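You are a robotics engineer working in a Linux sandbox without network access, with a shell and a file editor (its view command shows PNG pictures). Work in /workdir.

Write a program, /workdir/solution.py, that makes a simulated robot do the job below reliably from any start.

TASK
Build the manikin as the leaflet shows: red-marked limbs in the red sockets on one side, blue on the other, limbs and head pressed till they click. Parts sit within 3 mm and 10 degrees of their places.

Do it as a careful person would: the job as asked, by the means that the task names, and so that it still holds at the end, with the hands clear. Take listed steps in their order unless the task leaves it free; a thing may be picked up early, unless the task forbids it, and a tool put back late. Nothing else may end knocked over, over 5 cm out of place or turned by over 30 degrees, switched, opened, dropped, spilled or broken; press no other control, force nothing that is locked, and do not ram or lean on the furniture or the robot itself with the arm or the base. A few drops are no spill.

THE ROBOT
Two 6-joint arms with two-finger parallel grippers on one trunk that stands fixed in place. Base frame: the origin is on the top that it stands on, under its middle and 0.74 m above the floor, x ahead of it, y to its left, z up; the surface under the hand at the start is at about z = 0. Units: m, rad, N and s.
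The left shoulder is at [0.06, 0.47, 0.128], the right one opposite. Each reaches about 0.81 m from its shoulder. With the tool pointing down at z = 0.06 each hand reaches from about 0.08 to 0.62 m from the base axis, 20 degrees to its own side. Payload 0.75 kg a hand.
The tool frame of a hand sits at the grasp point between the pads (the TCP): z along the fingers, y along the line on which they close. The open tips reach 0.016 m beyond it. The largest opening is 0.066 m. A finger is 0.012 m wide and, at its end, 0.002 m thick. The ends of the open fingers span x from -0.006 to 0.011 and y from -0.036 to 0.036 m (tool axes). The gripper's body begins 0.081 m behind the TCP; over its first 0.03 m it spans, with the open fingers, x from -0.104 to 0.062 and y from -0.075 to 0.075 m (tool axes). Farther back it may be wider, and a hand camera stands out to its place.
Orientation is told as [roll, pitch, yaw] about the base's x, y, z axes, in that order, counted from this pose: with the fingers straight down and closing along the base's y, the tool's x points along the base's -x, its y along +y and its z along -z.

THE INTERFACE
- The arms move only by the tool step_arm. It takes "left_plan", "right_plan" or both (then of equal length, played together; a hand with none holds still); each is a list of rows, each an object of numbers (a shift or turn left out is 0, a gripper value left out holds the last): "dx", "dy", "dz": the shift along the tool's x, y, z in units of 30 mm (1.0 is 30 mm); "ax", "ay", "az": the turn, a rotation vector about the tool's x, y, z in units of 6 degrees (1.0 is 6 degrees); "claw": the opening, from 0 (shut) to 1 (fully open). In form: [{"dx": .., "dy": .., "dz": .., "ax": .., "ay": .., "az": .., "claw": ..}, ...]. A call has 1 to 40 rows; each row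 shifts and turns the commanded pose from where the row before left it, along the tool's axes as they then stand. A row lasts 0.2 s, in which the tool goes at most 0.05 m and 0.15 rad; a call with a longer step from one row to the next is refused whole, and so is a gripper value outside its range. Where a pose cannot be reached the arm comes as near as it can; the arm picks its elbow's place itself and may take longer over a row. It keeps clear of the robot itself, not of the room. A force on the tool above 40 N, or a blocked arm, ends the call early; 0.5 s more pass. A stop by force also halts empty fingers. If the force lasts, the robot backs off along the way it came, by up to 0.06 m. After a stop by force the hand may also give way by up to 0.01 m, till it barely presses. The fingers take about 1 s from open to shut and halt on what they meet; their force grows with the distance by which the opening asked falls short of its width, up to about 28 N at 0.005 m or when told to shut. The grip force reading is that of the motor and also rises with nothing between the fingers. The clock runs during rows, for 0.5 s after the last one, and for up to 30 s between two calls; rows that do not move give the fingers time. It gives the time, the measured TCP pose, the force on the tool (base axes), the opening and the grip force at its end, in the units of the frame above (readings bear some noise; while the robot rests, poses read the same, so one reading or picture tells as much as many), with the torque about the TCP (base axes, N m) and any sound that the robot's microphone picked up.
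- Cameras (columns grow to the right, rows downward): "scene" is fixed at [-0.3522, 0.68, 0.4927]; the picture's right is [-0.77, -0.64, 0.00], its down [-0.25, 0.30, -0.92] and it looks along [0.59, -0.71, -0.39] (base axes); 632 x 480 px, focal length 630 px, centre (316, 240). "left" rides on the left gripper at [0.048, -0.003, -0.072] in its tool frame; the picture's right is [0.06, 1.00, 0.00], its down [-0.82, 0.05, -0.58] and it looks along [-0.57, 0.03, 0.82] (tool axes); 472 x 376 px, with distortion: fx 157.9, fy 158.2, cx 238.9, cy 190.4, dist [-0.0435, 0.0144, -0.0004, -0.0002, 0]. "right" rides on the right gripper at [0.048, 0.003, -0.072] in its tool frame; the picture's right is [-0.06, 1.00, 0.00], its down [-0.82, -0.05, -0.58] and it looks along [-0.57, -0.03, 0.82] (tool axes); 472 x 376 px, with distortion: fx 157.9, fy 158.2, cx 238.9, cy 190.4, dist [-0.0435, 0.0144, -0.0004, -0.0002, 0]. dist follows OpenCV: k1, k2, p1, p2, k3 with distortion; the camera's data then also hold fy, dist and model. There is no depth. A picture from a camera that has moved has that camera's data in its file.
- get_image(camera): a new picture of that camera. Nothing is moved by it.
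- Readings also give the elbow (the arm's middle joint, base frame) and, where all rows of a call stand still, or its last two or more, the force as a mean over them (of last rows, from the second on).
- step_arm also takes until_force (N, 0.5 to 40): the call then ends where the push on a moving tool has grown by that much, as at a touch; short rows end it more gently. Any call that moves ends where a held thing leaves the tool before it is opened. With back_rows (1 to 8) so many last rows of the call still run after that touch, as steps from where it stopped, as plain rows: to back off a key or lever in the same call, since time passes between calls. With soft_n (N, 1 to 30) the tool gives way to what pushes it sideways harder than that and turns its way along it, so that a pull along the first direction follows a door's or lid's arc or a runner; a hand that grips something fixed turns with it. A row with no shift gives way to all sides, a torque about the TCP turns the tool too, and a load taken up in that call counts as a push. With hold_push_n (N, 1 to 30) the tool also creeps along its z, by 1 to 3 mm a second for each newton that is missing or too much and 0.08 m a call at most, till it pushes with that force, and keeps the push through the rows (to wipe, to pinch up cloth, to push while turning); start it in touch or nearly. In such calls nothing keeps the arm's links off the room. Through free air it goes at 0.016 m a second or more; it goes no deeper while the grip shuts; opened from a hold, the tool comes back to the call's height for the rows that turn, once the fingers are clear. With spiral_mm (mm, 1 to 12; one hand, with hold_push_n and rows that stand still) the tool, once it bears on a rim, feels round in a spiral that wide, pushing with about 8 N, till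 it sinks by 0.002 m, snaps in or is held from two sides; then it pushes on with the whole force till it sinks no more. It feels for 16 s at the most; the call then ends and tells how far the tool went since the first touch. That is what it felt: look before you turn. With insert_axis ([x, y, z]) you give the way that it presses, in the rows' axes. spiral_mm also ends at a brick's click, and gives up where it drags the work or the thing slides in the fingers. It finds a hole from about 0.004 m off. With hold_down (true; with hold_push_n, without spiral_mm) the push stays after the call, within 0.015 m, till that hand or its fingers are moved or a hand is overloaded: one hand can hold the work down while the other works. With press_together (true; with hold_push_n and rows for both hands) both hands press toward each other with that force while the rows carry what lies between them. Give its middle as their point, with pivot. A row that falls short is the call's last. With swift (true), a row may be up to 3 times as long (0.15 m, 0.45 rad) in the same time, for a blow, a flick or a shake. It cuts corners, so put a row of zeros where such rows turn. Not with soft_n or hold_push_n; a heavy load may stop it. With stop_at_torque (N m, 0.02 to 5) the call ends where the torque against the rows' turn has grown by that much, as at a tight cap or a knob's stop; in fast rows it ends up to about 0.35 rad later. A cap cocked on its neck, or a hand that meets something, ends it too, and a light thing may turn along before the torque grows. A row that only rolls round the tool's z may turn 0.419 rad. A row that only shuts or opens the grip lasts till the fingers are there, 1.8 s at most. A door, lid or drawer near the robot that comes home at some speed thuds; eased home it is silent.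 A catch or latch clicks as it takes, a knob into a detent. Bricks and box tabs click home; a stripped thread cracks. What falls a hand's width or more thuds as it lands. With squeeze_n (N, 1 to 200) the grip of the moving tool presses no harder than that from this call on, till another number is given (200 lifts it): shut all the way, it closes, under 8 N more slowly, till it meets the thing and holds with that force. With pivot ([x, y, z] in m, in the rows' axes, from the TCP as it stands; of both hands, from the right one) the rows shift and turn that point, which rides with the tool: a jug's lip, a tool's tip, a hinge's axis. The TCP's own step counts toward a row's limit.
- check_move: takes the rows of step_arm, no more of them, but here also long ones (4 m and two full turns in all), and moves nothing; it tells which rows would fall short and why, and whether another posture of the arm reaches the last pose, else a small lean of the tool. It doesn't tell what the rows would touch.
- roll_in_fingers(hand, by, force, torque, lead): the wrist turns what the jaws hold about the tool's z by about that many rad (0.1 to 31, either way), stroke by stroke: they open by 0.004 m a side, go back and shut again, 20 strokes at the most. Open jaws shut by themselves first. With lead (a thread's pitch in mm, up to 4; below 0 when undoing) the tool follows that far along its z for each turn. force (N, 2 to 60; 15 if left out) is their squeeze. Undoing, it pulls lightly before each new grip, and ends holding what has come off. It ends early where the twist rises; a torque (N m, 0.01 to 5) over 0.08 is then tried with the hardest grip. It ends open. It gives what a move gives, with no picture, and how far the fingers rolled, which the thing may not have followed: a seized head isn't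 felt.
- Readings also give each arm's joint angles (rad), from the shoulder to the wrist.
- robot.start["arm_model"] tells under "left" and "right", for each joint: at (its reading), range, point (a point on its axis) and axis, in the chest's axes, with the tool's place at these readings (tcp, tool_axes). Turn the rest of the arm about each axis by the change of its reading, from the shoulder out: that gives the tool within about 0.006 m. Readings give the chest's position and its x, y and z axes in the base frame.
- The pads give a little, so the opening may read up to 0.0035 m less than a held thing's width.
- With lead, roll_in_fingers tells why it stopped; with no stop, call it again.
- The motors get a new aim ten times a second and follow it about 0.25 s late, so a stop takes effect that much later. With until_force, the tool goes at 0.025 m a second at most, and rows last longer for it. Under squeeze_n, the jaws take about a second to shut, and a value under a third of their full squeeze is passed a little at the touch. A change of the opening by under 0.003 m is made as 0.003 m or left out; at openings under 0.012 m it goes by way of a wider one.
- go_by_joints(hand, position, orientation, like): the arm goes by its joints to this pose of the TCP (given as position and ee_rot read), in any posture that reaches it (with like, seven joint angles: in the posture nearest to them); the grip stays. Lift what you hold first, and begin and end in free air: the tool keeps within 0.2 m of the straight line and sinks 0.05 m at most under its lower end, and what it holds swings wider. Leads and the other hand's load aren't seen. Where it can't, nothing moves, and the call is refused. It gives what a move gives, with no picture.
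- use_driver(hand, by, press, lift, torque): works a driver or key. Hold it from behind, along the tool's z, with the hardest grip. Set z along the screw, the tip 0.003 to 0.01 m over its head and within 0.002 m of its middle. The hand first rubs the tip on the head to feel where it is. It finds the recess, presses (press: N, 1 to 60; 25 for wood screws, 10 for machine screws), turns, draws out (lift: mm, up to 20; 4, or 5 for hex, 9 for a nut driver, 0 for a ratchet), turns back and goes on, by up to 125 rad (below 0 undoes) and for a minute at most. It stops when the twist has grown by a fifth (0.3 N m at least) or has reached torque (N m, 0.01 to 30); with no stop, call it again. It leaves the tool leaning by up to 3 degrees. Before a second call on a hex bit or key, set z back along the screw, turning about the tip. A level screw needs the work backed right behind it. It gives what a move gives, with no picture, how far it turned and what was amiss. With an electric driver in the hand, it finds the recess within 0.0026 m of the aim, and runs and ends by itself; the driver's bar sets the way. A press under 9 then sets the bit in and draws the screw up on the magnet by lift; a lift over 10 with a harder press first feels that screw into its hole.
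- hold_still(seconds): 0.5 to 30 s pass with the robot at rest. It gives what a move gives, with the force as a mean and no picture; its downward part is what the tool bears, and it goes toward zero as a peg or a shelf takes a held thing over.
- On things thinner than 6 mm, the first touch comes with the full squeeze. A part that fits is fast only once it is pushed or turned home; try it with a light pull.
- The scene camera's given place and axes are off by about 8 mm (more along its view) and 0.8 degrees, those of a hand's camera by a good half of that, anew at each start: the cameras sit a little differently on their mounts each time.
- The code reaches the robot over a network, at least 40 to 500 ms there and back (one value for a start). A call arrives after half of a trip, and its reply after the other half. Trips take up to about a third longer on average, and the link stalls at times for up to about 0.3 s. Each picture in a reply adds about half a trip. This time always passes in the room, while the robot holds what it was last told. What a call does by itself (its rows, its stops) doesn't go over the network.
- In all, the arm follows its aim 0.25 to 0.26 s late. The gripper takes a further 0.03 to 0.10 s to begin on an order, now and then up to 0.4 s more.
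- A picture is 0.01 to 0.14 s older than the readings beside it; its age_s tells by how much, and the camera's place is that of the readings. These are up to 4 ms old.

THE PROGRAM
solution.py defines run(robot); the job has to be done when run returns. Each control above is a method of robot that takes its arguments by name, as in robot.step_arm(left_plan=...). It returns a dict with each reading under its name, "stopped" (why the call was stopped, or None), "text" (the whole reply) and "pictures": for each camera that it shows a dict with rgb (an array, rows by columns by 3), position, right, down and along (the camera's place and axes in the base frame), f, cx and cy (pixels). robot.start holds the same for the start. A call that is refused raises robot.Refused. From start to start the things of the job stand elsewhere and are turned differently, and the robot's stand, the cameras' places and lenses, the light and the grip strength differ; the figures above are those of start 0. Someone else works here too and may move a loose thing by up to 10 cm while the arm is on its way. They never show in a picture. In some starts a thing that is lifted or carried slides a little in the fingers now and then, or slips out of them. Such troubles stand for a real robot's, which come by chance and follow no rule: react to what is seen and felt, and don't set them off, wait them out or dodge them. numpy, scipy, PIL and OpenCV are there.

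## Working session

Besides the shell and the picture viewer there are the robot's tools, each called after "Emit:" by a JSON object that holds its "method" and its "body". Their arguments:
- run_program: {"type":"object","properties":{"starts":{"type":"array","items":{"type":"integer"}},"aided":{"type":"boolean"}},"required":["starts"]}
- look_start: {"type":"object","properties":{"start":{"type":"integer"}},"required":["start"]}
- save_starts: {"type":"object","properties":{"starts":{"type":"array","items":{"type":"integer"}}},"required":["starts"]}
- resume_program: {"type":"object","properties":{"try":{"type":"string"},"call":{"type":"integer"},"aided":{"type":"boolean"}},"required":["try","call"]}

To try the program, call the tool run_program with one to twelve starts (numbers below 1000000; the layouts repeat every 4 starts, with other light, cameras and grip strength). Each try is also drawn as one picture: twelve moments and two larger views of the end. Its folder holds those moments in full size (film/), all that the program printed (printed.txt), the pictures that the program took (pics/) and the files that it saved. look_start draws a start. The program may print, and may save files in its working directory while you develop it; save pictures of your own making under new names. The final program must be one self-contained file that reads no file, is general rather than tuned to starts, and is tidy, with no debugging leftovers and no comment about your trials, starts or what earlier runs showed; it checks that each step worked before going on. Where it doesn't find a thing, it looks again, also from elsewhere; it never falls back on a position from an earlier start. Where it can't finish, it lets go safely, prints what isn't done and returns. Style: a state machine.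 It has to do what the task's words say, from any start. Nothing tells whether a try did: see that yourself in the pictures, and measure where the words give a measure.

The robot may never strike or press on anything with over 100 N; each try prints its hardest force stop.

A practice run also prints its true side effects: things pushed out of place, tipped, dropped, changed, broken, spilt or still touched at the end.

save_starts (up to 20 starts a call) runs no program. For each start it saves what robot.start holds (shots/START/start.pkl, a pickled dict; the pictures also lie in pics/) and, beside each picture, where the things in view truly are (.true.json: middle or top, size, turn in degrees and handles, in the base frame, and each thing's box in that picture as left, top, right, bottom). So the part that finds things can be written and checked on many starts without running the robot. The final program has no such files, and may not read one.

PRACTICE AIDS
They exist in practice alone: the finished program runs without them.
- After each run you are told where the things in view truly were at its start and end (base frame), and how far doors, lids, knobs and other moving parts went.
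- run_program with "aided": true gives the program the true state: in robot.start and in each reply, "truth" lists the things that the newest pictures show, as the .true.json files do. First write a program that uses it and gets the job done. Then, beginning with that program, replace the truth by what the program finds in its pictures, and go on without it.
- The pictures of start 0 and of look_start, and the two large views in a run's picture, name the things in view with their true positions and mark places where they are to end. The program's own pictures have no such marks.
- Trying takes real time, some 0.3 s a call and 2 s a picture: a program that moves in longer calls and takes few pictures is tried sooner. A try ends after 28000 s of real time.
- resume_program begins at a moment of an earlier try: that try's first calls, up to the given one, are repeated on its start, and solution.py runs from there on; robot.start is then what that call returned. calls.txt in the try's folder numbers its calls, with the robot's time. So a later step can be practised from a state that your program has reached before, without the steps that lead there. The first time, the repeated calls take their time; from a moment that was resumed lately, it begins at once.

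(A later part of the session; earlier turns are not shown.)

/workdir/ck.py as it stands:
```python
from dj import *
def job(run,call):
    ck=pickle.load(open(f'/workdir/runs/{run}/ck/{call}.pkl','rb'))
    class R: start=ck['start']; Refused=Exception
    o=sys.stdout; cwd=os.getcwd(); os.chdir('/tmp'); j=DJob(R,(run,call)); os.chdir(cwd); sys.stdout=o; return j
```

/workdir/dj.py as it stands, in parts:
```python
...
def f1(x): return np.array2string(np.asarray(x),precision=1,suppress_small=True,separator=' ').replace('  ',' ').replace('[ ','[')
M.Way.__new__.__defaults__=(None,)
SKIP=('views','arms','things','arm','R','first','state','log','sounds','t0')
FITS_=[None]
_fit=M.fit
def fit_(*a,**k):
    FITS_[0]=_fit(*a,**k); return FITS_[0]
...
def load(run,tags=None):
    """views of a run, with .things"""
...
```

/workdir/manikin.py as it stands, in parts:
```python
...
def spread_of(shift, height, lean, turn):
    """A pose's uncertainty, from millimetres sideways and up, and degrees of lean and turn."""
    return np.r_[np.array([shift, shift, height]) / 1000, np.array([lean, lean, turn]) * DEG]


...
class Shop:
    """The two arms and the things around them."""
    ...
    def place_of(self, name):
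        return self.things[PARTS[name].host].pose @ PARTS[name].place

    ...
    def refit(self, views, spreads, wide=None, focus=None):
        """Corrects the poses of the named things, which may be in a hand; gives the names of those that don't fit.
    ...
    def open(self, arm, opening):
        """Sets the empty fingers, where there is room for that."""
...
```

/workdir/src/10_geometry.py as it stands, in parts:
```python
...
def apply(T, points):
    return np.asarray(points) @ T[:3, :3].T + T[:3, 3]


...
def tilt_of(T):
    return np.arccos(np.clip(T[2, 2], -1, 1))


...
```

Emit:
{"method": "run_program", "body": {"starts": [20,21,22,23,24,25,26,27], "aided": true}}

```text
start 20: the program ran to its end; ended at 2300 s after 1152 calls; force stops 0; side effects: none; picture: runs/027_start20/film.png
truly, at the start (base frame, m): manikin stand middle [0.22, 0.08, 0.149], turned -89.0 degrees; manikin pelvis middle [0.131, -0.045, 0.016], turned -117.0 degrees; manikin waist ball middle [0.079, 0.071, 0.009], turned -81.0 degrees; manikin chest middle [0.04, 0.226, 0.029], turned -58.0 degrees; manikin neck middle [0.156, -0.145, 0.008], turned -112.0 degrees; straight manikin leg middle [0.27, 0.218, 0.084], turned -85.0 degrees; bent manikin leg middle [0.244, -0.094, 0.084], turned -91.0 degrees; raised manikin arm middle [0.261, 0.333, 0.15], turned -85.0 degrees; hanging manikin arm middle [0.235, -0.216, 0.07], turned -91.0 degrees; manikin head middle [0.047, -0.185, 0.02], turned -123.0 degrees; leaflet middle [0.485, 0.155, 0.133], turned -88.0 degrees; limb holder middle [0.242, -0.151, 0.053], turned -91.0 degrees; limb holder middle [0.268, 0.263, 0.053], turned -85.0 degrees
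truly, at the end (base frame, m): manikin stand middle [0.221, 0.079, 0.149], turned -90.0 degrees; manikin pelvis middle [0.221, 0.078, 0.177], turned -90.0 degrees; manikin waist ball middle [0.222, 0.079, 0.202], turned 137.0 degrees; manikin chest middle [0.221, 0.079, 0.24], turned -91.0 degrees; manikin neck middle [0.221, 0.079, 0.277], turned -61.0 degrees; straight manikin leg middle [0.215, 0.098, 0.084], turned -89.0 degrees; bent manikin leg middle [0.21, 0.053, 0.084], turned -89.0 degrees; raised manikin arm middle [0.222, 0.141, 0.299], turned -91.0 degrees; hanging manikin arm middle [0.214, 0.019, 0.221], turned -92.0 degrees; manikin head middle [0.221, 0.078, 0.304], turned -134.0 degrees; limb holder middle [0.269, 0.264, 0.053], turned -84.0 degrees; leaflet middle [0.485, 0.155, 0.133], turned -88.0 degrees

start 21: the program ran to its end; ended at 1820 s after 1011 calls; force stops 0; side effects: none; picture: runs/027_start21/film.png
truly, at the start (base frame, m): manikin stand middle [0.299, 0.053, 0.149], turned -72.0 degrees; manikin pelvis middle [0.15, 0.027, 0.016], turned -83.0 degrees; manikin waist ball middle [0.071, 0.064, 0.009], turned -104.0 degrees; manikin chest middle [0.039, 0.165, 0.029], turned -53.0 degrees; manikin neck middle [0.131, -0.047, 0.008], turned -103.0 degrees; straight manikin leg middle [0.332, 0.247, 0.084], turned -69.0 degrees; bent manikin leg middle [0.338, -0.088, 0.084], turned -121.0 degrees; raised manikin arm middle [0.293, 0.356, 0.15], turned -69.0 degrees; hanging manikin arm middle [0.267, -0.188, 0.07], turned -121.0 degrees; manikin head middle [0.048, -0.128, 0.02], turned -117.0 degrees; limb holder middle [0.306, -0.135, 0.053], turned -121.0 degrees; leaflet middle [0.532,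 0.031, 0.133], turned -88.0 degrees; limb holder middle [0.318, 0.29, 0.053], turned -69.0 degrees
truly, at the end (base frame, m): manikin stand middle [0.298, 0.052, 0.149], turned -73.0 degrees; manikin pelvis middle [0.298, 0.052, 0.177], turned -74.0 degrees; manikin waist ball middle [0.299, 0.052, 0.202], turned 158.0 degrees; manikin chest middle [0.298, 0.052, 0.24], turned -71.0 degrees; manikin neck middle [0.299, 0.052, 0.277], turned 24.0 degrees; straight manikin leg middle [0.287, 0.069, 0.084], turned -74.0 degrees; bent manikin leg middle [0.296, 0.025, 0.084], turned -73.0 degrees; raised manikin arm middle [0.277, 0.111, 0.299], turned -69.0 degrees; hanging manikin arm middle [0.313, -0.006, 0.22], turned -69.0 degrees; manikin head middle [0.298, 0.052, 0.304], turned 66.0 degrees; limb holder middle [0.319, 0.291, 0.053], turned -68.0 degrees; ink pad middle [0.065, -0.72, 0.147], turned -90.0 degrees

start 22: the program ran to its end; ended at 1994 s after 1151 calls; force stops 0; side effects: none; picture: runs/027_start22/film.png
truly, at the start (base frame, m): manikin stand middle [0.24, -0.018, 0.149], turned -97.0 degrees; manikin pelvis middle [0.111, -0.026, 0.016], turned -107.0 degrees; manikin waist ball middle [0.105, 0.062, 0.009], turned -103.0 degrees; manikin chest middle [0.016, 0.186, 0.029], turned -102.0 degrees; manikin neck middle [0.025, -0.164, 0.008], turned -94.0 degrees; straight manikin leg middle [0.206, 0.203, 0.084], turned -107.0 degrees; bent manikin leg middle [0.232, -0.179, 0.084], turned -103.0 degrees; raised manikin arm middle [0.242, 0.313, 0.15], turned -107.0 degrees; hanging manikin arm middle [0.197, -0.297, 0.07], turned -103.0 degrees; manikin head middle [0.032, -0.23, 0.02], turned -91.0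 degrees; limb holder middle [0.218, -0.235, 0.053], turned -103.0 degrees; limb holder middle [0.222, 0.245, 0.053], turned -107.0 degrees; leaflet middle [0.443, 0.067, 0.133], turned -92.0 degrees
truly, at the end (base frame, m): manikin stand middle [0.238, -0.017, 0.149], turned -99.0 degrees; manikin pelvis middle [0.238, -0.018, 0.177], turned -99.0 degrees; manikin waist ball middle [0.238, -0.018, 0.202], turned -16.0 degrees; manikin chest middle [0.238, -0.017, 0.24], turned -97.0 degrees; manikin neck middle [0.238, -0.018, 0.277], turned 87.0 degrees; straight manikin leg middle [0.235, 0.002, 0.084], turned -98.0 degrees; bent manikin leg middle [0.224, -0.041, 0.084], turned -99.0 degrees; raised manikin arm middle [0.245, 0.044, 0.3], turned -97.0 degrees; hanging manikin arm middle [0.225, -0.076, 0.22], turned -97.0 degrees; manikin head middle [0.238, -0.018, 0.304], turned 77.0 degrees; limb holder middle [0.223, 0.246, 0.053], turned -106.0 degrees; limb holder middle [0.219, -0.236, 0.053], turned -104.0 degrees

start 23: the program ran to its end; ended at 1305 s after 806 calls; force stops 1, the hardest at 40 N; side effects: none; picture: runs/027_start23/film.png
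truly, at the start (base frame, m): manikin stand middle [0.282, 0.024, 0.149], turned -93.0 degrees; manikin pelvis middle [0.166, -0.008, 0.016], turned -77.0 degrees; manikin waist ball middle [0.108, 0.078, 0.009], turned -115.0 degrees; manikin chest middle [0.154, 0.269, 0.029], turned -79.0 degrees; manikin neck middle [0.164, -0.104, 0.008], turned -115.0 degrees; straight manikin leg middle [0.316, 0.171, 0.084], turned -56.0 degrees; bent manikin leg middle [0.287, -0.147, 0.084], turned -114.0 degrees; raised manikin arm middle [0.254, 0.268, 0.15], turned -56.0 degrees; hanging manikin arm middle [0.231, -0.256, 0.07], turned -114.0 degrees; manikin head middle [0.152, -0.272, 0.02], turned -74.0 degrees; leaflet middle [0.509, 0.065, 0.133], turned -87.0 degrees; limb holder middle [0.293, 0.209, 0.053], turned -56.0 degrees; limb holder middle [0.262, -0.198, 0.053], turned -114.0 degrees
truly, at the end (base frame, m): manikin stand middle [0.282, 0.024, 0.149], turned -93.0 degrees; manikin pelvis middle [0.282, 0.024, 0.177], turned -92.0 degrees; manikin waist ball middle [0.282, 0.025, 0.202], turned -45.0 degrees; manikin chest middle [0.282, 0.024, 0.24], turned -92.0 degrees; manikin neck middle [0.282, 0.025, 0.277], turned -146.0 degrees; straight manikin leg middle [0.277, 0.044, 0.084], turned -92.0 degrees; bent manikin leg middle [0.27, -0.001, 0.084], turned -92.0 degrees; raised manikin arm middle [0.285, 0.086, 0.299], turned -93.0 degrees; hanging manikin arm middle [0.273, -0.035, 0.221], turned -92.0 degrees; manikin head middle [0.282, 0.024, 0.304], turned 43.0 degrees; ink pad middle [0.065, -0.72, 0.147], turned -90.0 degrees; limb holder middle [0.293, 0.209, 0.053], turned -57.0 degrees; limb holder middle [0.263, -0.2, 0.053],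 turned -115.0 degrees

start 24: the program ran to its end; ended at 3491 s after 1693 calls; force stops 0; side effects: none; picture: runs/027_start24/film.png
truly, at the start (base frame, m): manikin stand middle [0.22, 0.08, 0.149], turned -89.0 degrees; manikin pelvis middle [0.131, -0.045, 0.016], turned -117.0 degrees; manikin waist ball middle [0.079, 0.071, 0.009], turned -81.0 degrees; manikin chest middle [0.04, 0.226, 0.029], turned -58.0 degrees; manikin neck middle [0.156, -0.145, 0.008], turned -112.0 degrees; straight manikin leg middle [0.27, 0.218, 0.084], turned -85.0 degrees; bent manikin leg middle [0.244, -0.094, 0.084], turned -91.0 degrees; raised manikin arm middle [0.261, 0.333, 0.15], turned -85.0 degrees; hanging manikin arm middle [0.235, -0.216, 0.07], turned -91.0 degrees; manikin head middle [0.047, -0.185, 0.02], turned -123.0 degrees; leaflet middle [0.485, 0.155, 0.133], turned -88.0 degrees; limb holder middle [0.268, 0.263, 0.053], turned -85.0 degrees; limb holder middle [0.242, -0.151, 0.053], turned -91.0 degrees
truly, at the end (base frame, m): manikin stand middle [0.22, 0.08, 0.149], turned -89.0 degrees; manikin pelvis middle [0.22, 0.08, 0.177], turned -91.0 degrees; manikin waist ball middle [0.22, 0.08, 0.202], turned -49.0 degrees; manikin chest middle [0.221, 0.08, 0.24], turned -91.0 degrees; manikin neck middle [0.22, 0.08, 0.277], turned -97.0 degrees; straight manikin leg middle [0.214, 0.099, 0.084], turned -88.0 degrees; bent manikin leg middle [0.21, 0.054, 0.084], turned -89.0 degrees; raised manikin arm middle [0.221, 0.142, 0.299], turned -91.0 degrees; hanging manikin arm middle [0.214, 0.02, 0.221], turned -89.0 degrees; manikin head middle [0.22, 0.08, 0.304], turned -21.0 degrees; limb holder middle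 [0.268, 0.263, 0.053], turned -85.0 degrees; leaflet middle [0.485, 0.155, 0.133], turned -88.0 degrees

start 25: the program ran to its end; ended at 3312 s after 1280 calls; force stops 0; side effects: none; picture: runs/027_start25/film.png
truly, at the start (base frame, m): manikin stand middle [0.299, 0.053, 0.149], turned -72.0 degrees; manikin pelvis middle [0.15, 0.027, 0.016], turned -83.0 degrees; manikin chest middle [0.039, 0.165, 0.029], turned -53.0 degrees; manikin neck middle [0.131, -0.047, 0.008], turned -103.0 degrees; straight manikin leg middle [0.332, 0.247, 0.084], turned -69.0 degrees; bent manikin leg middle [0.338, -0.088, 0.084], turned -121.0 degrees; raised manikin arm middle [0.293, 0.356, 0.15], turned -69.0 degrees; hanging manikin arm middle [0.267, -0.188, 0.07], turned -121.0 degrees; manikin head middle [0.048, -0.128, 0.02], turned -117.0 degrees; leaflet middle [0.532, 0.031, 0.133], turned -88.0 degrees; limb holder middle [0.306, -0.135, 0.053], turned -121.0 degrees; limb holder middle [0.318, 0.29, 0.053], turned -69.0 degrees
truly, at the end (base frame, m): manikin stand middle [0.299, 0.053, 0.149], turned -72.0 degrees; manikin pelvis middle [0.15, 0.027, 0.016], turned -83.0 degrees; manikin waist ball middle [0.071, 0.064, 0.009], turned -104.0 degrees; manikin chest middle [0.039, 0.165, 0.029], turned -53.0 degrees; manikin neck middle [0.131, -0.047, 0.008], turned -103.0 degrees; straight manikin leg middle [0.287, 0.069, 0.084], turned -73.0 degrees; bent manikin leg middle [0.343, -0.012, 0.014], turned -74.0 degrees; raised manikin arm middle [0.293, 0.356, 0.15], turned -69.0 degrees; hanging manikin arm middle [0.267, -0.189, 0.07], turned -121.0 degrees; manikin head middle [0.048, -0.128, 0.02], turned -117.0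 degrees; limb holder middle [0.318, 0.29, 0.053], turned -69.0 degrees; ink pad middle [0.065, -0.72, 0.147], turned -90.0 degrees

start 26: the program ran to its end; ended at 3299 s after 1430 calls; force stops 0; side effects: mk waist on the floor; picture: runs/027_start26/film.png
truly, at the start (base frame, m): manikin stand middle [0.24, -0.018, 0.149], turned -97.0 degrees; manikin pelvis middle [0.111, -0.026, 0.016], turned -107.0 degrees; manikin waist ball middle [0.105, 0.062, 0.009], turned -103.0 degrees; manikin chest middle [0.016, 0.186, 0.029], turned -102.0 degrees; manikin neck middle [0.025, -0.164, 0.008], turned -94.0 degrees; straight manikin leg middle [0.206, 0.203, 0.084], turned -107.0 degrees; bent manikin leg middle [0.232, -0.179, 0.084], turned -103.0 degrees; raised manikin arm middle [0.242, 0.313, 0.15], turned -107.0 degrees; hanging manikin arm middle [0.197, -0.297, 0.07], turned -103.0 degrees; manikin head middle [0.032, -0.23, 0.02], turned -91.0 degrees; limb holder middle [0.218, -0.235, 0.053], turned -103.0 degrees; limb holder middle [0.222, 0.245, 0.053], turned -107.0 degrees
truly, at the end (base frame, m): manikin stand middle [0.24, -0.017, 0.149], turned -97.0 degrees; manikin pelvis middle [0.24, -0.017, 0.177], turned -104.0 degrees; manikin chest middle [0.016, 0.186, 0.029], turned -102.0 degrees; manikin neck middle [0.025, -0.164, 0.008], turned -94.0 degrees; straight manikin leg middle [0.236, 0.002, 0.084], turned -98.0 degrees; bent manikin leg middle [0.227, -0.041, 0.084], turned -98.0 degrees; raised manikin arm middle [0.242, 0.313, 0.15], turned -107.0 degrees; hanging manikin arm middle [0.197, -0.296, 0.07], turned -104.0 degrees; manikin head middle [0.032, -0.23, 0.02], turned -91.0 degrees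; limb holder middle [0.222, 0.245, 0.053], turned -107.0 degrees; limb holder middle [0.218, -0.233, 0.053], turned -104.0 degrees

start 27: the program ran to its end; ended at 1388 s after 770 calls; force stops 0; side effects: none; picture: runs/027_start27/film.png
truly, at the start (base frame, m): manikin stand middle [0.282, 0.024, 0.149], turned -93.0 degrees; manikin pelvis middle [0.166, -0.008, 0.016], turned -77.0 degrees; manikin waist ball middle [0.108, 0.078, 0.009], turned -115.0 degrees; manikin chest middle [0.154, 0.269, 0.029], turned -79.0 degrees; manikin neck middle [0.164, -0.104, 0.008], turned -115.0 degrees; straight manikin leg middle [0.316, 0.171, 0.084], turned -56.0 degrees; bent manikin leg middle [0.287, -0.147, 0.084], turned -114.0 degrees; raised manikin arm middle [0.254, 0.268, 0.15], turned -56.0 degrees; hanging manikin arm middle [0.231, -0.256, 0.07], turned -114.0 degrees; manikin head middle [0.152, -0.272, 0.02], turned -74.0 degrees; leaflet middle [0.509, 0.065, 0.133], turned -87.0 degrees; limb holder middle [0.262, -0.198, 0.053], turned -114.0 degrees; limb holder middle [0.293, 0.209, 0.053], turned -56.0 degrees
truly, at the end (base frame, m): manikin stand middle [0.282, 0.024, 0.149], turned -93.0 degrees; manikin pelvis middle [0.282, 0.024, 0.177], turned -92.0 degrees; manikin waist ball middle [0.282, 0.024, 0.202], turned -48.0 degrees; manikin chest middle [0.282, 0.024, 0.24], turned -93.0 degrees; manikin neck middle [0.282, 0.023, 0.277], turned -136.0 degrees; straight manikin leg middle [0.277, 0.043, 0.084], turned -93.0 degrees; bent manikin leg middle [0.27, -0.001, 0.084], turned -92.0 degrees; raised manikin arm middle [0.286, 0.086, 0.299], turned -93.0 degrees; hanging manikin arm middle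 [0.272, -0.035, 0.221], turned -94.0 degrees; manikin head middle [0.282, 0.024, 0.304], turned 43.0 degrees; limb holder middle [0.292, 0.21, 0.053], turned -57.0 degrees; limb holder middle [0.262, -0.2, 0.053], turned -114.0 degrees
```

```bash
cd /workdir && cp -r src src_027; for s in 20 21 22 23 24 25 26 27; do echo "== $s"; grep -E 'TROUBLE|CRASH|DROP|MOVED|fallen|END|force on|stopped' runs/027_start$s/out.txt | cut -c1-135 | head -24; done
```

```text
== 20
END ['red leg', 'blue leg', 'pelvis', 'waist', 'chest', 'neck', 'head', 'blue arm', 'red arm'] []
== 21
TROUBLE #831 offer red arm the red arm had to be laid down
   fallen red arm True 24 [85.9 278.9 11.8] vs truth [-1.9 -0.6 1.2] yaw 1 tilt 90.0/90
   fallen red arm True 28 [85.9 278.2 12.5] vs truth [-2. -1.3 1.7] yaw 1 tilt 90.6/90
END ['red leg', 'blue leg', 'pelvis', 'waist', 'chest', 'neck', 'head', 'blue arm', 'red arm'] []
== 22
END ['red leg', 'blue leg', 'pelvis', 'waist', 'chest', 'neck', 'head', 'blue arm', 'red arm'] []
== 23
      #634 t1017 r  F [0.4, 4.6, 2.3] w 0.0 stopped in row 3 (right hand): the force on the tool passed its limit at 40 N (the readings
!!MOVED #671 pelvis [0.281, 0.024, 0.177] -93.0 0 -> [0.28, 0.028, 0.178] -93.0 1
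!!MOVED #671 waist [0.281, 0.024, 0.202] -45.0 0 -> [0.28, 0.028, 0.203] -45.0 1
!!MOVED #671 chest [0.282, 0.024, 0.24] -93.0 0 -> [0.28, 0.029, 0.241] -93.0 1
!!MOVED #671 neck [0.281, 0.024, 0.277] -146.0 0 -> [0.279, 0.029, 0.278] -146.0 1
!!MOVED #672 pelvis [0.28, 0.028, 0.178] -93.0 1 -> [0.282, 0.024, 0.177] -93.0 0
!!MOVED #672 waist [0.28, 0.028, 0.203] -45.0 1 -> [0.282, 0.024, 0.202] -45.0 0
!!MOVED #672 chest [0.28, 0.029, 0.241] -93.0 1 -> [0.282, 0.024, 0.24] -93.0 0
!!MOVED #672 neck [0.279, 0.029, 0.278] -146.0 1 -> [0.281, 0.024, 0.276] -146.0 2
END ['red leg', 'blue leg', 'pelvis', 'waist', 'chest', 'neck', 'head', 'blue arm', 'red arm'] []
== 24
DROP red leg from [272.7 212.2 69.7]
TROUBLE #98 carry red leg dropped
   fallen red leg True 24 [292.3 234.2 31.8] vs truth [1.5 -1.1 3.6] yaw -36 tilt 97.5/98
   fallen red leg True 26 [292.5 235.  33.4] vs truth [1.8 -0.7 3.1] yaw 54 tilt 98.8/98
TROUBLE #217 reach red leg the neck has been moved
TROUBLE #274 reach red leg the pelvis has been moved
!!MOVED #668 chest [0.04, 0.226, 0.029] -58.0 0 -> [0.049, 0.285, 0.029] -59.0 0
TROUBLE #671 reach chest the chest does not stand as it seemed to
DROP chest from [109.3 167.8 209.5]
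TROUBLE #765 carry chest dropped
   fallen chest True 24 [119.3 59.  26.4] vs truth [-2.2 -2.1 12.4] yaw 177 tilt 74.2/79
   fallen chest True 28 [121.2 60.8 18.1] vs truth [0.6 0.4 1.5] yaw 0 tilt 79.2/79
TROUBLE #942 reach chest the head has been moved
TROUBLE #1118 reach head the head has been moved
DROP blue arm from [158.5 -169.2 181.3]
TROUBLE #1413 carry blue arm dropped
   fallen blue arm True 24 [153.6 -128.5  9. ] vs truth [-0.2 -1.  2.2] yaw 0 tilt 77.3/76
   fallen blue arm True 28 [153.1 -128.1  9. ] vs truth [-0.9 -0.4 2.4] yaw 0 tilt 76.4/76
END ['red leg', 'blue leg', 'pelvis', 'waist', 'chest', 'neck', 'head', 'blue arm', 'red arm'] []
== 25
DROP blue leg from [327.1 -103.7  69.9]
TROUBLE #151 carry blue leg dropped
   fallen blue leg True 24 [290.6 -49.1 13.2] vs truth [-0.1 0.1 2.9] yaw 2 tilt 94.1/94
   fallen blue leg True 28 [291. -48.7 12.4] vs truth [0.4 0.3 2.1] yaw 0 tilt 94.1/94
TROUBLE #247 choose blue leg no grasp for the blue leg
   fallen blue leg True 24 [290.2 -49.3 13.3] vs truth [-0.4 -0.3 2.9] yaw 0 tilt 94.2/94
   fallen blue leg True 28 [290.7 -48.9 12.4] vs truth [0.1 -0.  2.3] yaw -4 tilt 94.2/94
TROUBLE #341 choose blue leg no grasp for the blue leg
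   fallen blue leg True 24 [290.4 -49.2 13.5] vs truth [-0.2 -0.2 2.6] yaw -3 tilt 94.7/94
   fallen blue leg True 28 [290.9 -48.8 12.4] vs truth [0.3 0.3 2.2] yaw 1 tilt 94.0/94
TROUBLE #435 choose blue leg no grasp for the blue leg
   fallen blue leg True 24 [290.4 -49.2 13.4] vs truth [-0.3 -0.1 3. ] yaw 1 tilt 94.2/94
   fallen blue leg True 28 [290.6 -48.8 12.4] vs truth [-0.  0.2 2.3] yaw 1 tilt 94.0/94
TROUBLE #529 choose blue leg no grasp for the blue leg
   fallen blue leg True 24 [290.9 -49.3 13.2] vs truth [0.2 -0.1 2.5] yaw -1 tilt 94.5/94
   fallen blue leg True 28 [290.5 -49.  12.3] vs truth [-0. -0.1 2.2] yaw -3 tilt 94.2/94
TROUBLE #623 choose blue leg no grasp for the blue leg
   fallen blue leg True 24 [290. -49.1 13.7] vs truth [-0.5 -0.2 3.2] yaw -2 tilt 94.4/94
   fallen blue leg True 28 [290.7 -48.9 12.5] vs truth [0.1 -0.1 2.3] yaw -3 tilt 94.2/94
TROUBLE #717 choose blue leg no grasp for the blue leg
   fallen blue leg True 24 [290.3 -49.1 13.4] vs truth [-0.3 -0.1 2.9] yaw -1 tilt 94.3/94
   fallen blue leg True 28 [290.5 -49.  12.5] vs truth [-0. -0.1 2.4] yaw -4 tilt 94.2/94
TROUBLE #810 choose blue leg no grasp for the blue leg
   fallen blue leg True 24 [290.5 -49.2 13.4] vs truth [-0.3 0.1 3. ] yaw 1 tilt 94.2/94
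== 26
DROP pelvis from [103.5 -73.8 194.8]
TROUBLE #201 carry pelvis dropped
   fallen pelvis True 24 [117.5 -112.5  33.6] vs truth [11.2 -42.3 -193.5] yaw -24 tilt 178.9/15
   fallen pelvis True 28 [117.2 -112.1  33.4] vs truth [10.9 -41.9 -193.7] yaw 157 tilt 178.7/15
DROP waist from [212.8 37.2 399.9]
TROUBLE #427 carry waist dropped
   fallen waist False 22 [239.4 -17. 193.1] vs truth [ 6.1 -1602.6  933. ] yaw -166 tilt 11.5/180
   fallen waist False 26 [244.5 -10.3 192.4] vs truth [ 11.6 -1592.9  932.3] yaw -165 tilt 11.2/180
TROUBLE #518 seek waist not found: waist
   fallen waist False 24 [235.8 -20.5 192.6] vs truth [ 2.5 -1606.2  932.5] yaw -165 tilt 11.4/180
   fallen waist False 28 [236.1 -20.5 192.5] vs truth [ 2.8 -1606.2  932.4] yaw -165 tilt 11.5/180
TROUBLE #611 seek waist not found: waist
   fallen waist False 22 [238.1 -18. 192.8] vs truth [ 4.8 -1603.6  932.7] yaw -166 tilt 11.4/180
   fallen waist False 26 [238.6 -18. 192.7] vs truth [ 5.3 -1603.7  932.6] yaw -166 tilt 11.5/180
TROUBLE #700 seek waist not found: waist
   fallen waist False 24 [238.2 -19.1 192.6] vs truth [ 4.9 -1604.8  932.4] yaw -166 tilt 11.5/180
   fallen waist False 28 [238.2 -19.1 192.6] vs truth [ 4.9 -1604.8  932.4] yaw -166 tilt 11.5/180
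TROUBLE #792 seek waist not found: waist
   fallen waist False 22 [236.2 -19.3 192.4] vs truth [ 2.9 -1605.  932.2] yaw -166 tilt 11.4/180
   fallen waist False 26 [236.2 -19.3 192.3] vs truth [ 2.9 -1604.9  932.2] yaw -166 tilt 11.5/180
TROUBLE #878 seek waist not found: waist
   fallen waist False 22 [237. -18.9 192.4] vs truth [ 3.7 -1604.5  932.3] yaw -166 tilt 11.4/180
   fallen waist False 26 [235.7 -19.7 192.7] vs truth [ 2.4 -1605.3  932.5] yaw -166 tilt 11.3/180
TROUBLE #964 seek waist not found: waist
== 27
END ['red leg', 'blue leg', 'pelvis', 'waist', 'chest', 'neck', 'head', 'blue arm', 'red arm'] []
```

```bash
cd /workdir && awk '/^#[0-9]+ reach head/{f=1} /^#[0-9]+ choose head/{f=0} f' runs/027_start23/out.txt | cut -c1-150 | tail -72
```

```text
   fit head 604 0.25/44 [-0.1 0.7 0.6 -0.3 -0. -0. ] vs truth [-5.3 -2.3 2.1] yaw 73 tilt 1.0/11
   fit stand 604 0.00/0 [0. 0. 0. 0. 0. 0.] vs truth [-4.5 -1.7 1.1] yaw -1 tilt 0.0/0
    settle 3 [0.2 -0.8 -3.5 -0.7 0.2 -0.3]
    move #608 r [0.4 0.2 5.3 0.1 -0.3 0.2] F [-0.2 2.2 5.2] w0.0 
    lean #609 6 [0.8 0.1 4.3 0.7 -0.3 0.1] F [-0.3 1. 10.2] w0.0
    lean #610 10 [1.3 0.1 4.2 0.7 -0.2 0.1] F [0.5 0.9 13.4] w0.0
    lean #611 14 [1.7 0.1 4.1 0.6 -0.2 0.1] F [0. -0.2 16.1] w0.0
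    lean #612 18 [2.2 0.  4.  0.6 -0.1 0. ] F [1.5 4.5 24. ] w0.0
    lean #613 22 [2.5 0.1 3.8 0.8 0. -0.1] F [1.  2.2 27.5] w0.0
    lean #614 26 [2.5 -0.6 3.3 0.7 0.1 -0.3] F [-1.1 -4.5 27.1] w0.0
    lean #615 30 [2.5 -0.9 3.1 0.7 0.2 -0.2] F [-2. -5.2 32.7] w0.0
    lean #616 0 [1.7 0.9 3.3 0.7 0.1 0.1] F [-1.2 -3.6 -4.9] w0.0
    move #617 r [2.5 1.1 0.6 0.2 -0.2 -0.3] F [0.1 -0.5 -6.3] w0.0 
#617 check head t998 real1067 w0.0 
   fit head 618,619 0.28/72 [-0.4 -0.3 -2. -0.2 -0.3 -0.5] vs truth [-4.9 -1.6 1. ] yaw 72 tilt 1.1/10
   fit stand 618,619 0.37/89 [-0.3 -0.4 0.  0.  0. -0.1] vs truth [-4.8 -2.1 1.1] yaw -1 tilt 0.0/0
#619 push head t998 real1069 w0.0 
   fit head 623 0.26/48 [0.1 0.2 -0.7 -0.2 -0. -0. ] vs truth [-4.7 -1.3 0.3] yaw 72 tilt 1.2/10
   fit stand 623 0.00/0 [0. 0. 0. 0. 0. 0.] vs truth [-4.8 -2.1 1.1] yaw -1 tilt 0.0/0
    settle 3 [-0.8 1. -3.6 -0.3 0.1 0.1]
    move #627 r [-0.6 0.8 3.6 0.2 -0.5 0.3] F [1.4 13.2 6. ] w0.0 
    lean #628 6 [-0.1 0.  3.  0.3 -0.4 -0.2] F [1.1 0.2 8. ] w0.0
    lean #629 10 [-3.4 0.  2.5 0.4 0.  0.2] F [-2.3 -6.7 10.6] w0.0
    lean #630 14 [-1.8 -1.6 2.4 0.3 0.4 -0.2] F [-0.1 -7.3 14.7] w0.0
    lean #631 18 [-2.9 1.2 2.3 0.4 0.5 -0. ] F [-1.8 7. 25.6] w0.0
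    lean #632 22 [-4.9 -0.8 2.2 0.2 0.5 0.2] F [-4.6 -8.6 23.4] w0.0
    lean #633 26 [-3.  0.  2.1 0.2 0.6 0.1] F [-1.4 -1.8 30.9] w0.0
      #634 t1017 r  F [0.4, 4.6, 2.3] w 0.0 stopped in row 3 (right hand): the force on the tool passed its limit at 40 N (the readings are from after
    lean #634 30 [-5.9 1.4 3.3 0.2 0.5 0.2] F [0.4 4.6 2.3] w0.0
    lean #635 0 [-0.  0.  0.  0. -0.2 0.1] F [0.4 3.2 2.2] w0.0
    move #636 r [-1. -0.1 -2.1 0.1 0.6 0. ] F [-1.5 -9.1 -3.9] w0.0 
#636 check head t1021 real1099 w0.0 
   fit head 637,638 0.27/75 [0.4 -0.2 -0.7 -0.3 0.1 -0.4] vs truth [-4.3 -1.5 0.5] yaw 72 tilt 1.6/8
   fit stand 637,638 0.36/90 [0.2 -0.2 -0.  0.  0. -0.1] vs truth [-4.5 -2.3 1. ] yaw -1 tilt 0.0/0
#638 push head t1021 real1100 w0.0 
   fit head 647 0.30/53 [-0.2 -0.5 -0.3 0.1 -0.1 -0. ] vs truth [-4.5 -1.9 0.3] yaw 72 tilt 1.5/8
   fit stand 647 0.00/0 [0. 0. 0. 0. 0. 0.] vs truth [-4.5 -2.3 1. ] yaw -1 tilt 0.0/0
    settle 3 [-1.1 0.1 0.5 -0.1 0.3 -0.1]
    move #651 l [1.  0.1 2.3 -0.3 -0.5 -0.2] F [-1.4 3.1 0.8] w0.0 
    lean #652 6 [3.7 1.6 1.9 -0.1 -0.6 0.4] F [1.8 4.3 8.1] w0.0
    lean #653 10 [-0.6 0.4 1.6 -0.2 -0.5 0.1] F [-3.1 0.5 16.4] w0.0
    lean #654 14 [3.3 -0.8 2.1 -0.4 -0.2 0.2] F [4.6 -8.4 19.5] w0.0
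    lean #655 18 [2.6 4.5 1.7 -0.5 0.4 0.8] F [-1.2 11.4 16.8] w0.0
    lean #656 22 [0.  0.1 1.5 -0.5 0.6 0.2] F [-1.4 -8.8 32.2] w0.0
    lean #657 0 [0.2 0.4 1.1 0. -0.3 -0.1] F [-0.2 -1.1 -2.5] w0.0
    move #658 l [1.3 0.9 1. -0.1 -0.1 0.2] F [-0.7 4. -5.1] w0.0 
#658 check head t1060 real1133 w0.0 
   fit head 659,660 0.31/64 [-0.1 -0.1 0.2 -0.1 -0.1 -0.4] vs truth [-3.6 -2.  0.5] yaw 72 tilt 1.5/8
   fit stand 659,660 0.24/61 [0.1 0.4 0. -0. -0. -0.1] vs truth [-4.4 -1.9 1.1] yaw -1 tilt 0.0/0
#660 push head t1060 real1134 w0.0 
   fit head 664 0.24/53 [-0.6 -0.4 0.1 0. -0.2 -0. ] vs truth [-4.3 -2.3 0.6] yaw 72 tilt 1.5/8
   fit stand 664 0.00/0 [0. 0. 0. 0. 0. 0.] vs truth [-4.4 -1.9 1.1] yaw -1 tilt 0.0/0
    settle 3 [-1.5 -0.3 2.8 -0.6 0.2 -0.1]
    move #668 l [-1.4 -1.9 2.2 0. -0.2 -0.4] F [0. -0.7 4. ] w0.0 
    lean #669 6 [2.5 0.3 1.8 -0. -0.3 0. ] F [3. 2.1 7.8] w0.0
    lean #670 10 [-5. -3.3 1.6 -0.1 -0.2 -1. ] F [-4.7 -0.6 13.7] w0.0
!!MOVED #671 pelvis [0.281, 0.024, 0.177] -93.0 0 -> [0.28, 0.028, 0.178] -93.0 1
!!MOVED #671 waist [0.281, 0.024, 0.202] -45.0 0 -> [0.28, 0.028, 0.203] -45.0 1
!!MOVED #671 chest [0.282, 0.024, 0.24] -93.0 0 -> [0.28, 0.029, 0.241] -93.0 1
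!!MOVED #671 neck [0.281, 0.024, 0.277] -146.0 0 -> [0.279, 0.029, 0.278] -146.0 1
    lean #671 14 [-0.9 -3.9 2.8 -0.1 0.1 -0.8] F [3.9 -8.6 18.3] w0.0
!!MOVED #672 pelvis [0.28, 0.028, 0.178] -93.0 1 -> [0.282, 0.024, 0.177] -93.0 0
!!MOVED #672 waist [0.28, 0.028, 0.203] -45.0 1 -> [0.282, 0.024, 0.202] -45.0 0
!!MOVED #672 chest [0.28, 0.029, 0.241] -93.0 1 -> [0.282, 0.024, 0.24] -93.0 0
!!MOVED #672 neck [0.279, 0.029, 0.278] -146.0 1 -> [0.281, 0.024, 0.276] -146.0 2
      #672 t1076 l  F [-1.8, 6.0, 16.7] w 0.0 heard: snap
    lean #672 18 [-3.2 -2.3 -2.3 0.1 0.6 -0.7] F [-1.8 6. 16.7] w0.0
    lean #673 0 [-1.5 -1.5 1.2 0.1 -0.3 -0.3] F [-0.3 2.4 -1.6] w0.0
    move #674 l [-3. -3.2 -1.6 0.2 -0.1 -0.6] F [-0.8 -0.3 -5.5] w0.0 
#674 check head t1080 real1155 w0.0 
   fit head 675,676 0.28/65 [-0.7 -1.2 -2.9 0.5 -0.3 0.4] vs truth [-5.1 -2.7 1.6] yaw 72 tilt 1.1/2
   fit stand 675,676 0.26/62 [0.1 0.5 0.1 -0. -0. -0.1] vs truth [-4.3 -1.4 1.1] yaw -1 tilt 0.0/0
```

```bash
cd /workdir && cat > ps.py <<'EOF'
import sys,glob,re
for f in sorted(g for a in sys.argv[1:] for g in glob.glob(f'runs/{a}_*/out.txt')):
    D={}; st=n=None; out=[]
    for l in open(f):
        m=re.match(r'#(\d+) (\w+) (.*?) t\d+ real',l)
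        if m:
            st,n=m[2],m[3]; d=D.setdefault(n,dict(insert=0,push=0,align=0,tilt=[],F=[]))
            if st in d: d[st]+=1
            if st=='push': d['F'].append(0)
        elif st=='check' and l.startswith('   fit '+n) and 'tilt' in l: d['tilt'].append(l.strip().split('/')[-1])
        elif st=='push' and l.startswith('    lean'): d['F'][-1]=max(d['F'][-1],int(l.split()[2]))
    print(f[5:-8].replace('start',''),' | '.join('%s %d%s'%(''.join(w[0] for w in n.split()) if ' ' in n else n[:2],d['insert'],' P%s t%s'%(','.join(map(str,d['F'])),','.join(d['tilt'])) if d['push'] else '') for n,d in D.items() if d['insert']))
EOF
python ps.py 022 025 027
```

```text
022_0 rl 1 | bl 3 | pe 2 | wa 1 | ch 1 | ne 1 | he 9 P18 t0,2 | ba 1 | ra 1
022_1 rl 1 | bl 3 | pe 4 | wa 1 | ch 1 | ne 1 | he 2 P10 t6,6 | ba 2 P34,38,34,38 t0,1,1,1,1 | ra 2
022_2 rl 2 | bl 1 | pe 1 | wa 1 | ch 2 | ne 1 | he 3 P38,34,38,30 t5,9,9,9,8 | ba 1 P14 t0,1 | ra 1 P14 t2,1
022_3 
022_4 rl 1 | bl 1 | pe 1 | wa 1 | ch 1 | ne 1 | he 10 P10 t1,1 | ba 2 P18 t0,0 | ra 1
022_5 rl 1 | bl 1 | pe 1 | wa 1 | ch 1 | ne 2 | he 5 P22 t6,5 | ba 1 P10 t0,0 | ra 1
022_6 rl 1 | bl 1 | pe 1 | wa 1 | ch 1 | ne 1 | he 4 P14 t3,2 | ba 1 | ra 1 P10 t2,1
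022_7 
025_1 rl 1 | bl 1 | pe 1 | wa 1 | ch 2 | ne 1 | he 2 P10 t1,1 | ba 1 P14 t6,1 | ra 1
025_13 rl 1 | bl 2 | pe 8 | wa 2 | ch 1 | ne 1 | he 1 P6 t6,4 | ba 3 P14 t6,1 | ra 1
025_14 rl 1 | bl 1 | pe 2 | wa 1 | ch 1 | ne 1 | he 3 P10 t2,2 | ba 1 P14 t1,1 | ra 1 P10 t2,1
025_16 rl 1 | bl 1 | pe 1 | wa 1 | ch 1 | ne 1 | he 3 P10 t3,3 | ba 3
025_19 rl 1 | bl 1 | pe 1 | wa 1 | ch 3 | ne 1 | he 3 P18 t7,5 | ba 1 P10 t0,0
025_2 rl 2 | bl 1 | pe 1 | wa 1 | ch 1 | ne 1 | he 3 P18 t2,2 | ba 1 P10 t0,1 | ra 4
025_3 rl 3 | bl 1 | pe 1 | wa 1 | ch 1 | ne 1 | he 1 P10 t0,1 | ba 2
025_5 rl 1 | bl 1 | pe 1 | wa 1 | ch 1 | ne 1 | he 4 P14 t4,5 | ba 1 | ra 1 P14 t2,1
027_20 rl 1 | bl 1 | pe 1 | wa 1 | ch 1 | ne 1 | he 2 P14 t0,2 | ba 5 P18 t6,1 | ra 1 P18 t2,1
027_21 rl 1 | bl 1 | pe 1 | wa 1 | ch 1 | ne 1 | he 1 P14 t2,1 | ba 1 | ra 1
027_22 rl 1 | bl 2 | pe 1 | wa 2 | ch 1 | ne 1 | he 3 P10 t2,1 | ba 4 | ra 1
027_23 rl 1 | bl 1 | pe 1 | wa 1 | ch 1 | ne 3 | he 3 P30,30,22,18 t11,10,8,8,2 | ba 1 | ra 1
027_24 rl 1 | bl 3 | pe 1 | wa 1 | ch 1 | ne 1 | he 5 P26,18 t8,8,1 | ba 1 | ra 1 P14 t2,1
027_25 rl 1
027_26 rl 1 | bl 1 | pe 1
027_27 rl 1 P18 t0,0 | bl 1 | pe 1 | wa 1 | ch 1 | ne 1 | he 2 P10 t3,1 | ba 4 | ra 1 P14 t2,1
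```

```bash
cd /workdir && export OMP_NUM_THREADS=1 && cat > hl.py <<'EOF'
# lean of the head as measured in check
from ck import *
import re,glob
def first_check(run,name):
    return [int(m[1]) for l in open(f'runs/{run}/out.txt') for m in [re.match(r'#(\d+) check %s '%name,l)] if m]
for run in sys.argv[1:]:
  for c in first_check(run,'head')[:1]:
    j=job(run,c); V=list(load(run,(c+1,c+2)).values()); tr=V[-1].e['truth']
    for v in V: v.tools={a:v.e['tools'][a.side] for a in j.arms}
    off=1000*(np.array(tr['head']['centre'])-tr['stand']['centre'])[:2]; T0={n:t.pose for n,t in j.things.items()}; out=[]
    for sp in (spread_of(1,3,1,3),spread_of(.5,3,6,3)):
        for n,T in T0.items(): j.things[n].pose=T
        Shop.refit(j,V,{'head':sp,'stand':ON_TABLE}); H=j.things['head'].pose; pl=j.place_of('head')[:3,3]
        out.append('mid %s top %s tilt %.0f'%(f1(1000*(apply(H,(0,0,.02))-pl)[:2]),f1(1000*(apply(H,(0,0,.04))-pl)[:2]),tilt_of(H)/DEG))
    print(run,'true',f1(off),tr['head']['tilt'],'z',tr['head']['centre'][2],'|',' | '.join(out))
EOF
python hl.py 027_start{20,21,22,23,24,27} 025_start{1,13,14,16,19,2,3,5}
```

```text
027_start20 true [0. 1.] 0 z 0.31 | mid [-0.  0.3] top [0. 0.3] tilt 0 | mid [0. 0.3] top [0.1 0.3] tilt 0
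027_start21 true [0. 0.] 2 z 0.31 | mid [0.2 -0.5] top [0.3 -0.5] tilt 0 | mid [0.2 -0.5] top [0.4 -0.8] tilt 1
027_start22 true [0. -1.] 2 z 0.312 | mid [0.6 -0.1] top [0.6 -0.1] tilt 0 | mid [0.6 -0.1] top [1. -0.1] tilt 1
027_start23 true [2. 3.] 11 z 0.31 | mid [1.2 1.5] top [1.4 1.7] tilt 1 | mid [1.7 2.4] top [3.2 4.6] tilt 8
027_start24 true [2. 2.] 8 z 0.31 | mid [0.7 1. ] top [0.9 1.1] tilt 1 | mid [0.9 1.4] top [1.9 2.6] tilt 4
027_start27 true [0. -1.] 3 z 0.31 | mid [0.5 -0.7] top [0.5 -0.8] tilt 0 | mid [0.5 -0.8] top [0.8 -1.2] tilt 2
025_start1 true [0. 0.] 1 z 0.309 | mid [-0.1 0.1] top [-0.  0.1] tilt 0 | mid [-0.1 0.1] top [0.2 0.1] tilt 1
025_start13 true [-1. 2.] 6 z 0.309 | mid [-0.7 1. ] top [-0.8 1.1] tilt 0 | mid [-0.8 1.1] top [-1.2 1.9] tilt 3
025_start14 true [0. 0.] 2 z 0.309 | mid [0.3 0.5] top [0.3 0.6] tilt 0 | mid [0.5 0.6] top [0.7 1. ] tilt 1
025_start16 true [0. 1.] 3 z 0.311 | mid [-0.1 0.3] top [-0.1 0.4] tilt 0 | mid [-0.1 0.4] top [-0.1 1. ] tilt 1
025_start19 true [2. 2.] 7 z 0.309 | mid [1. 1.2] top [1.2 1.4] tilt 1 | mid [1.2 1.5] top [2.2 2.9] tilt 5
025_start2 true [1. 0.] 2 z 0.31 | mid [1.6 -0.1] top [1.9 -0.1] tilt 1 | mid [1.6 0.1] top [3.1 0.2] tilt 4
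025_start3 true [0. 0.] 0 z 0.31 | mid [0.2 -0.2] top [0.3 -0.2] tilt 0 | mid [0.2 -0.2] top [0.3 -0.4] tilt 1
025_start5 true [0. -1.] 4 z 0.31 | mid [0.1 -0.9] top [0. -1.1] tilt 0 | mid [0.1 -1. ] top [0.2 -2.1] tilt 3
```

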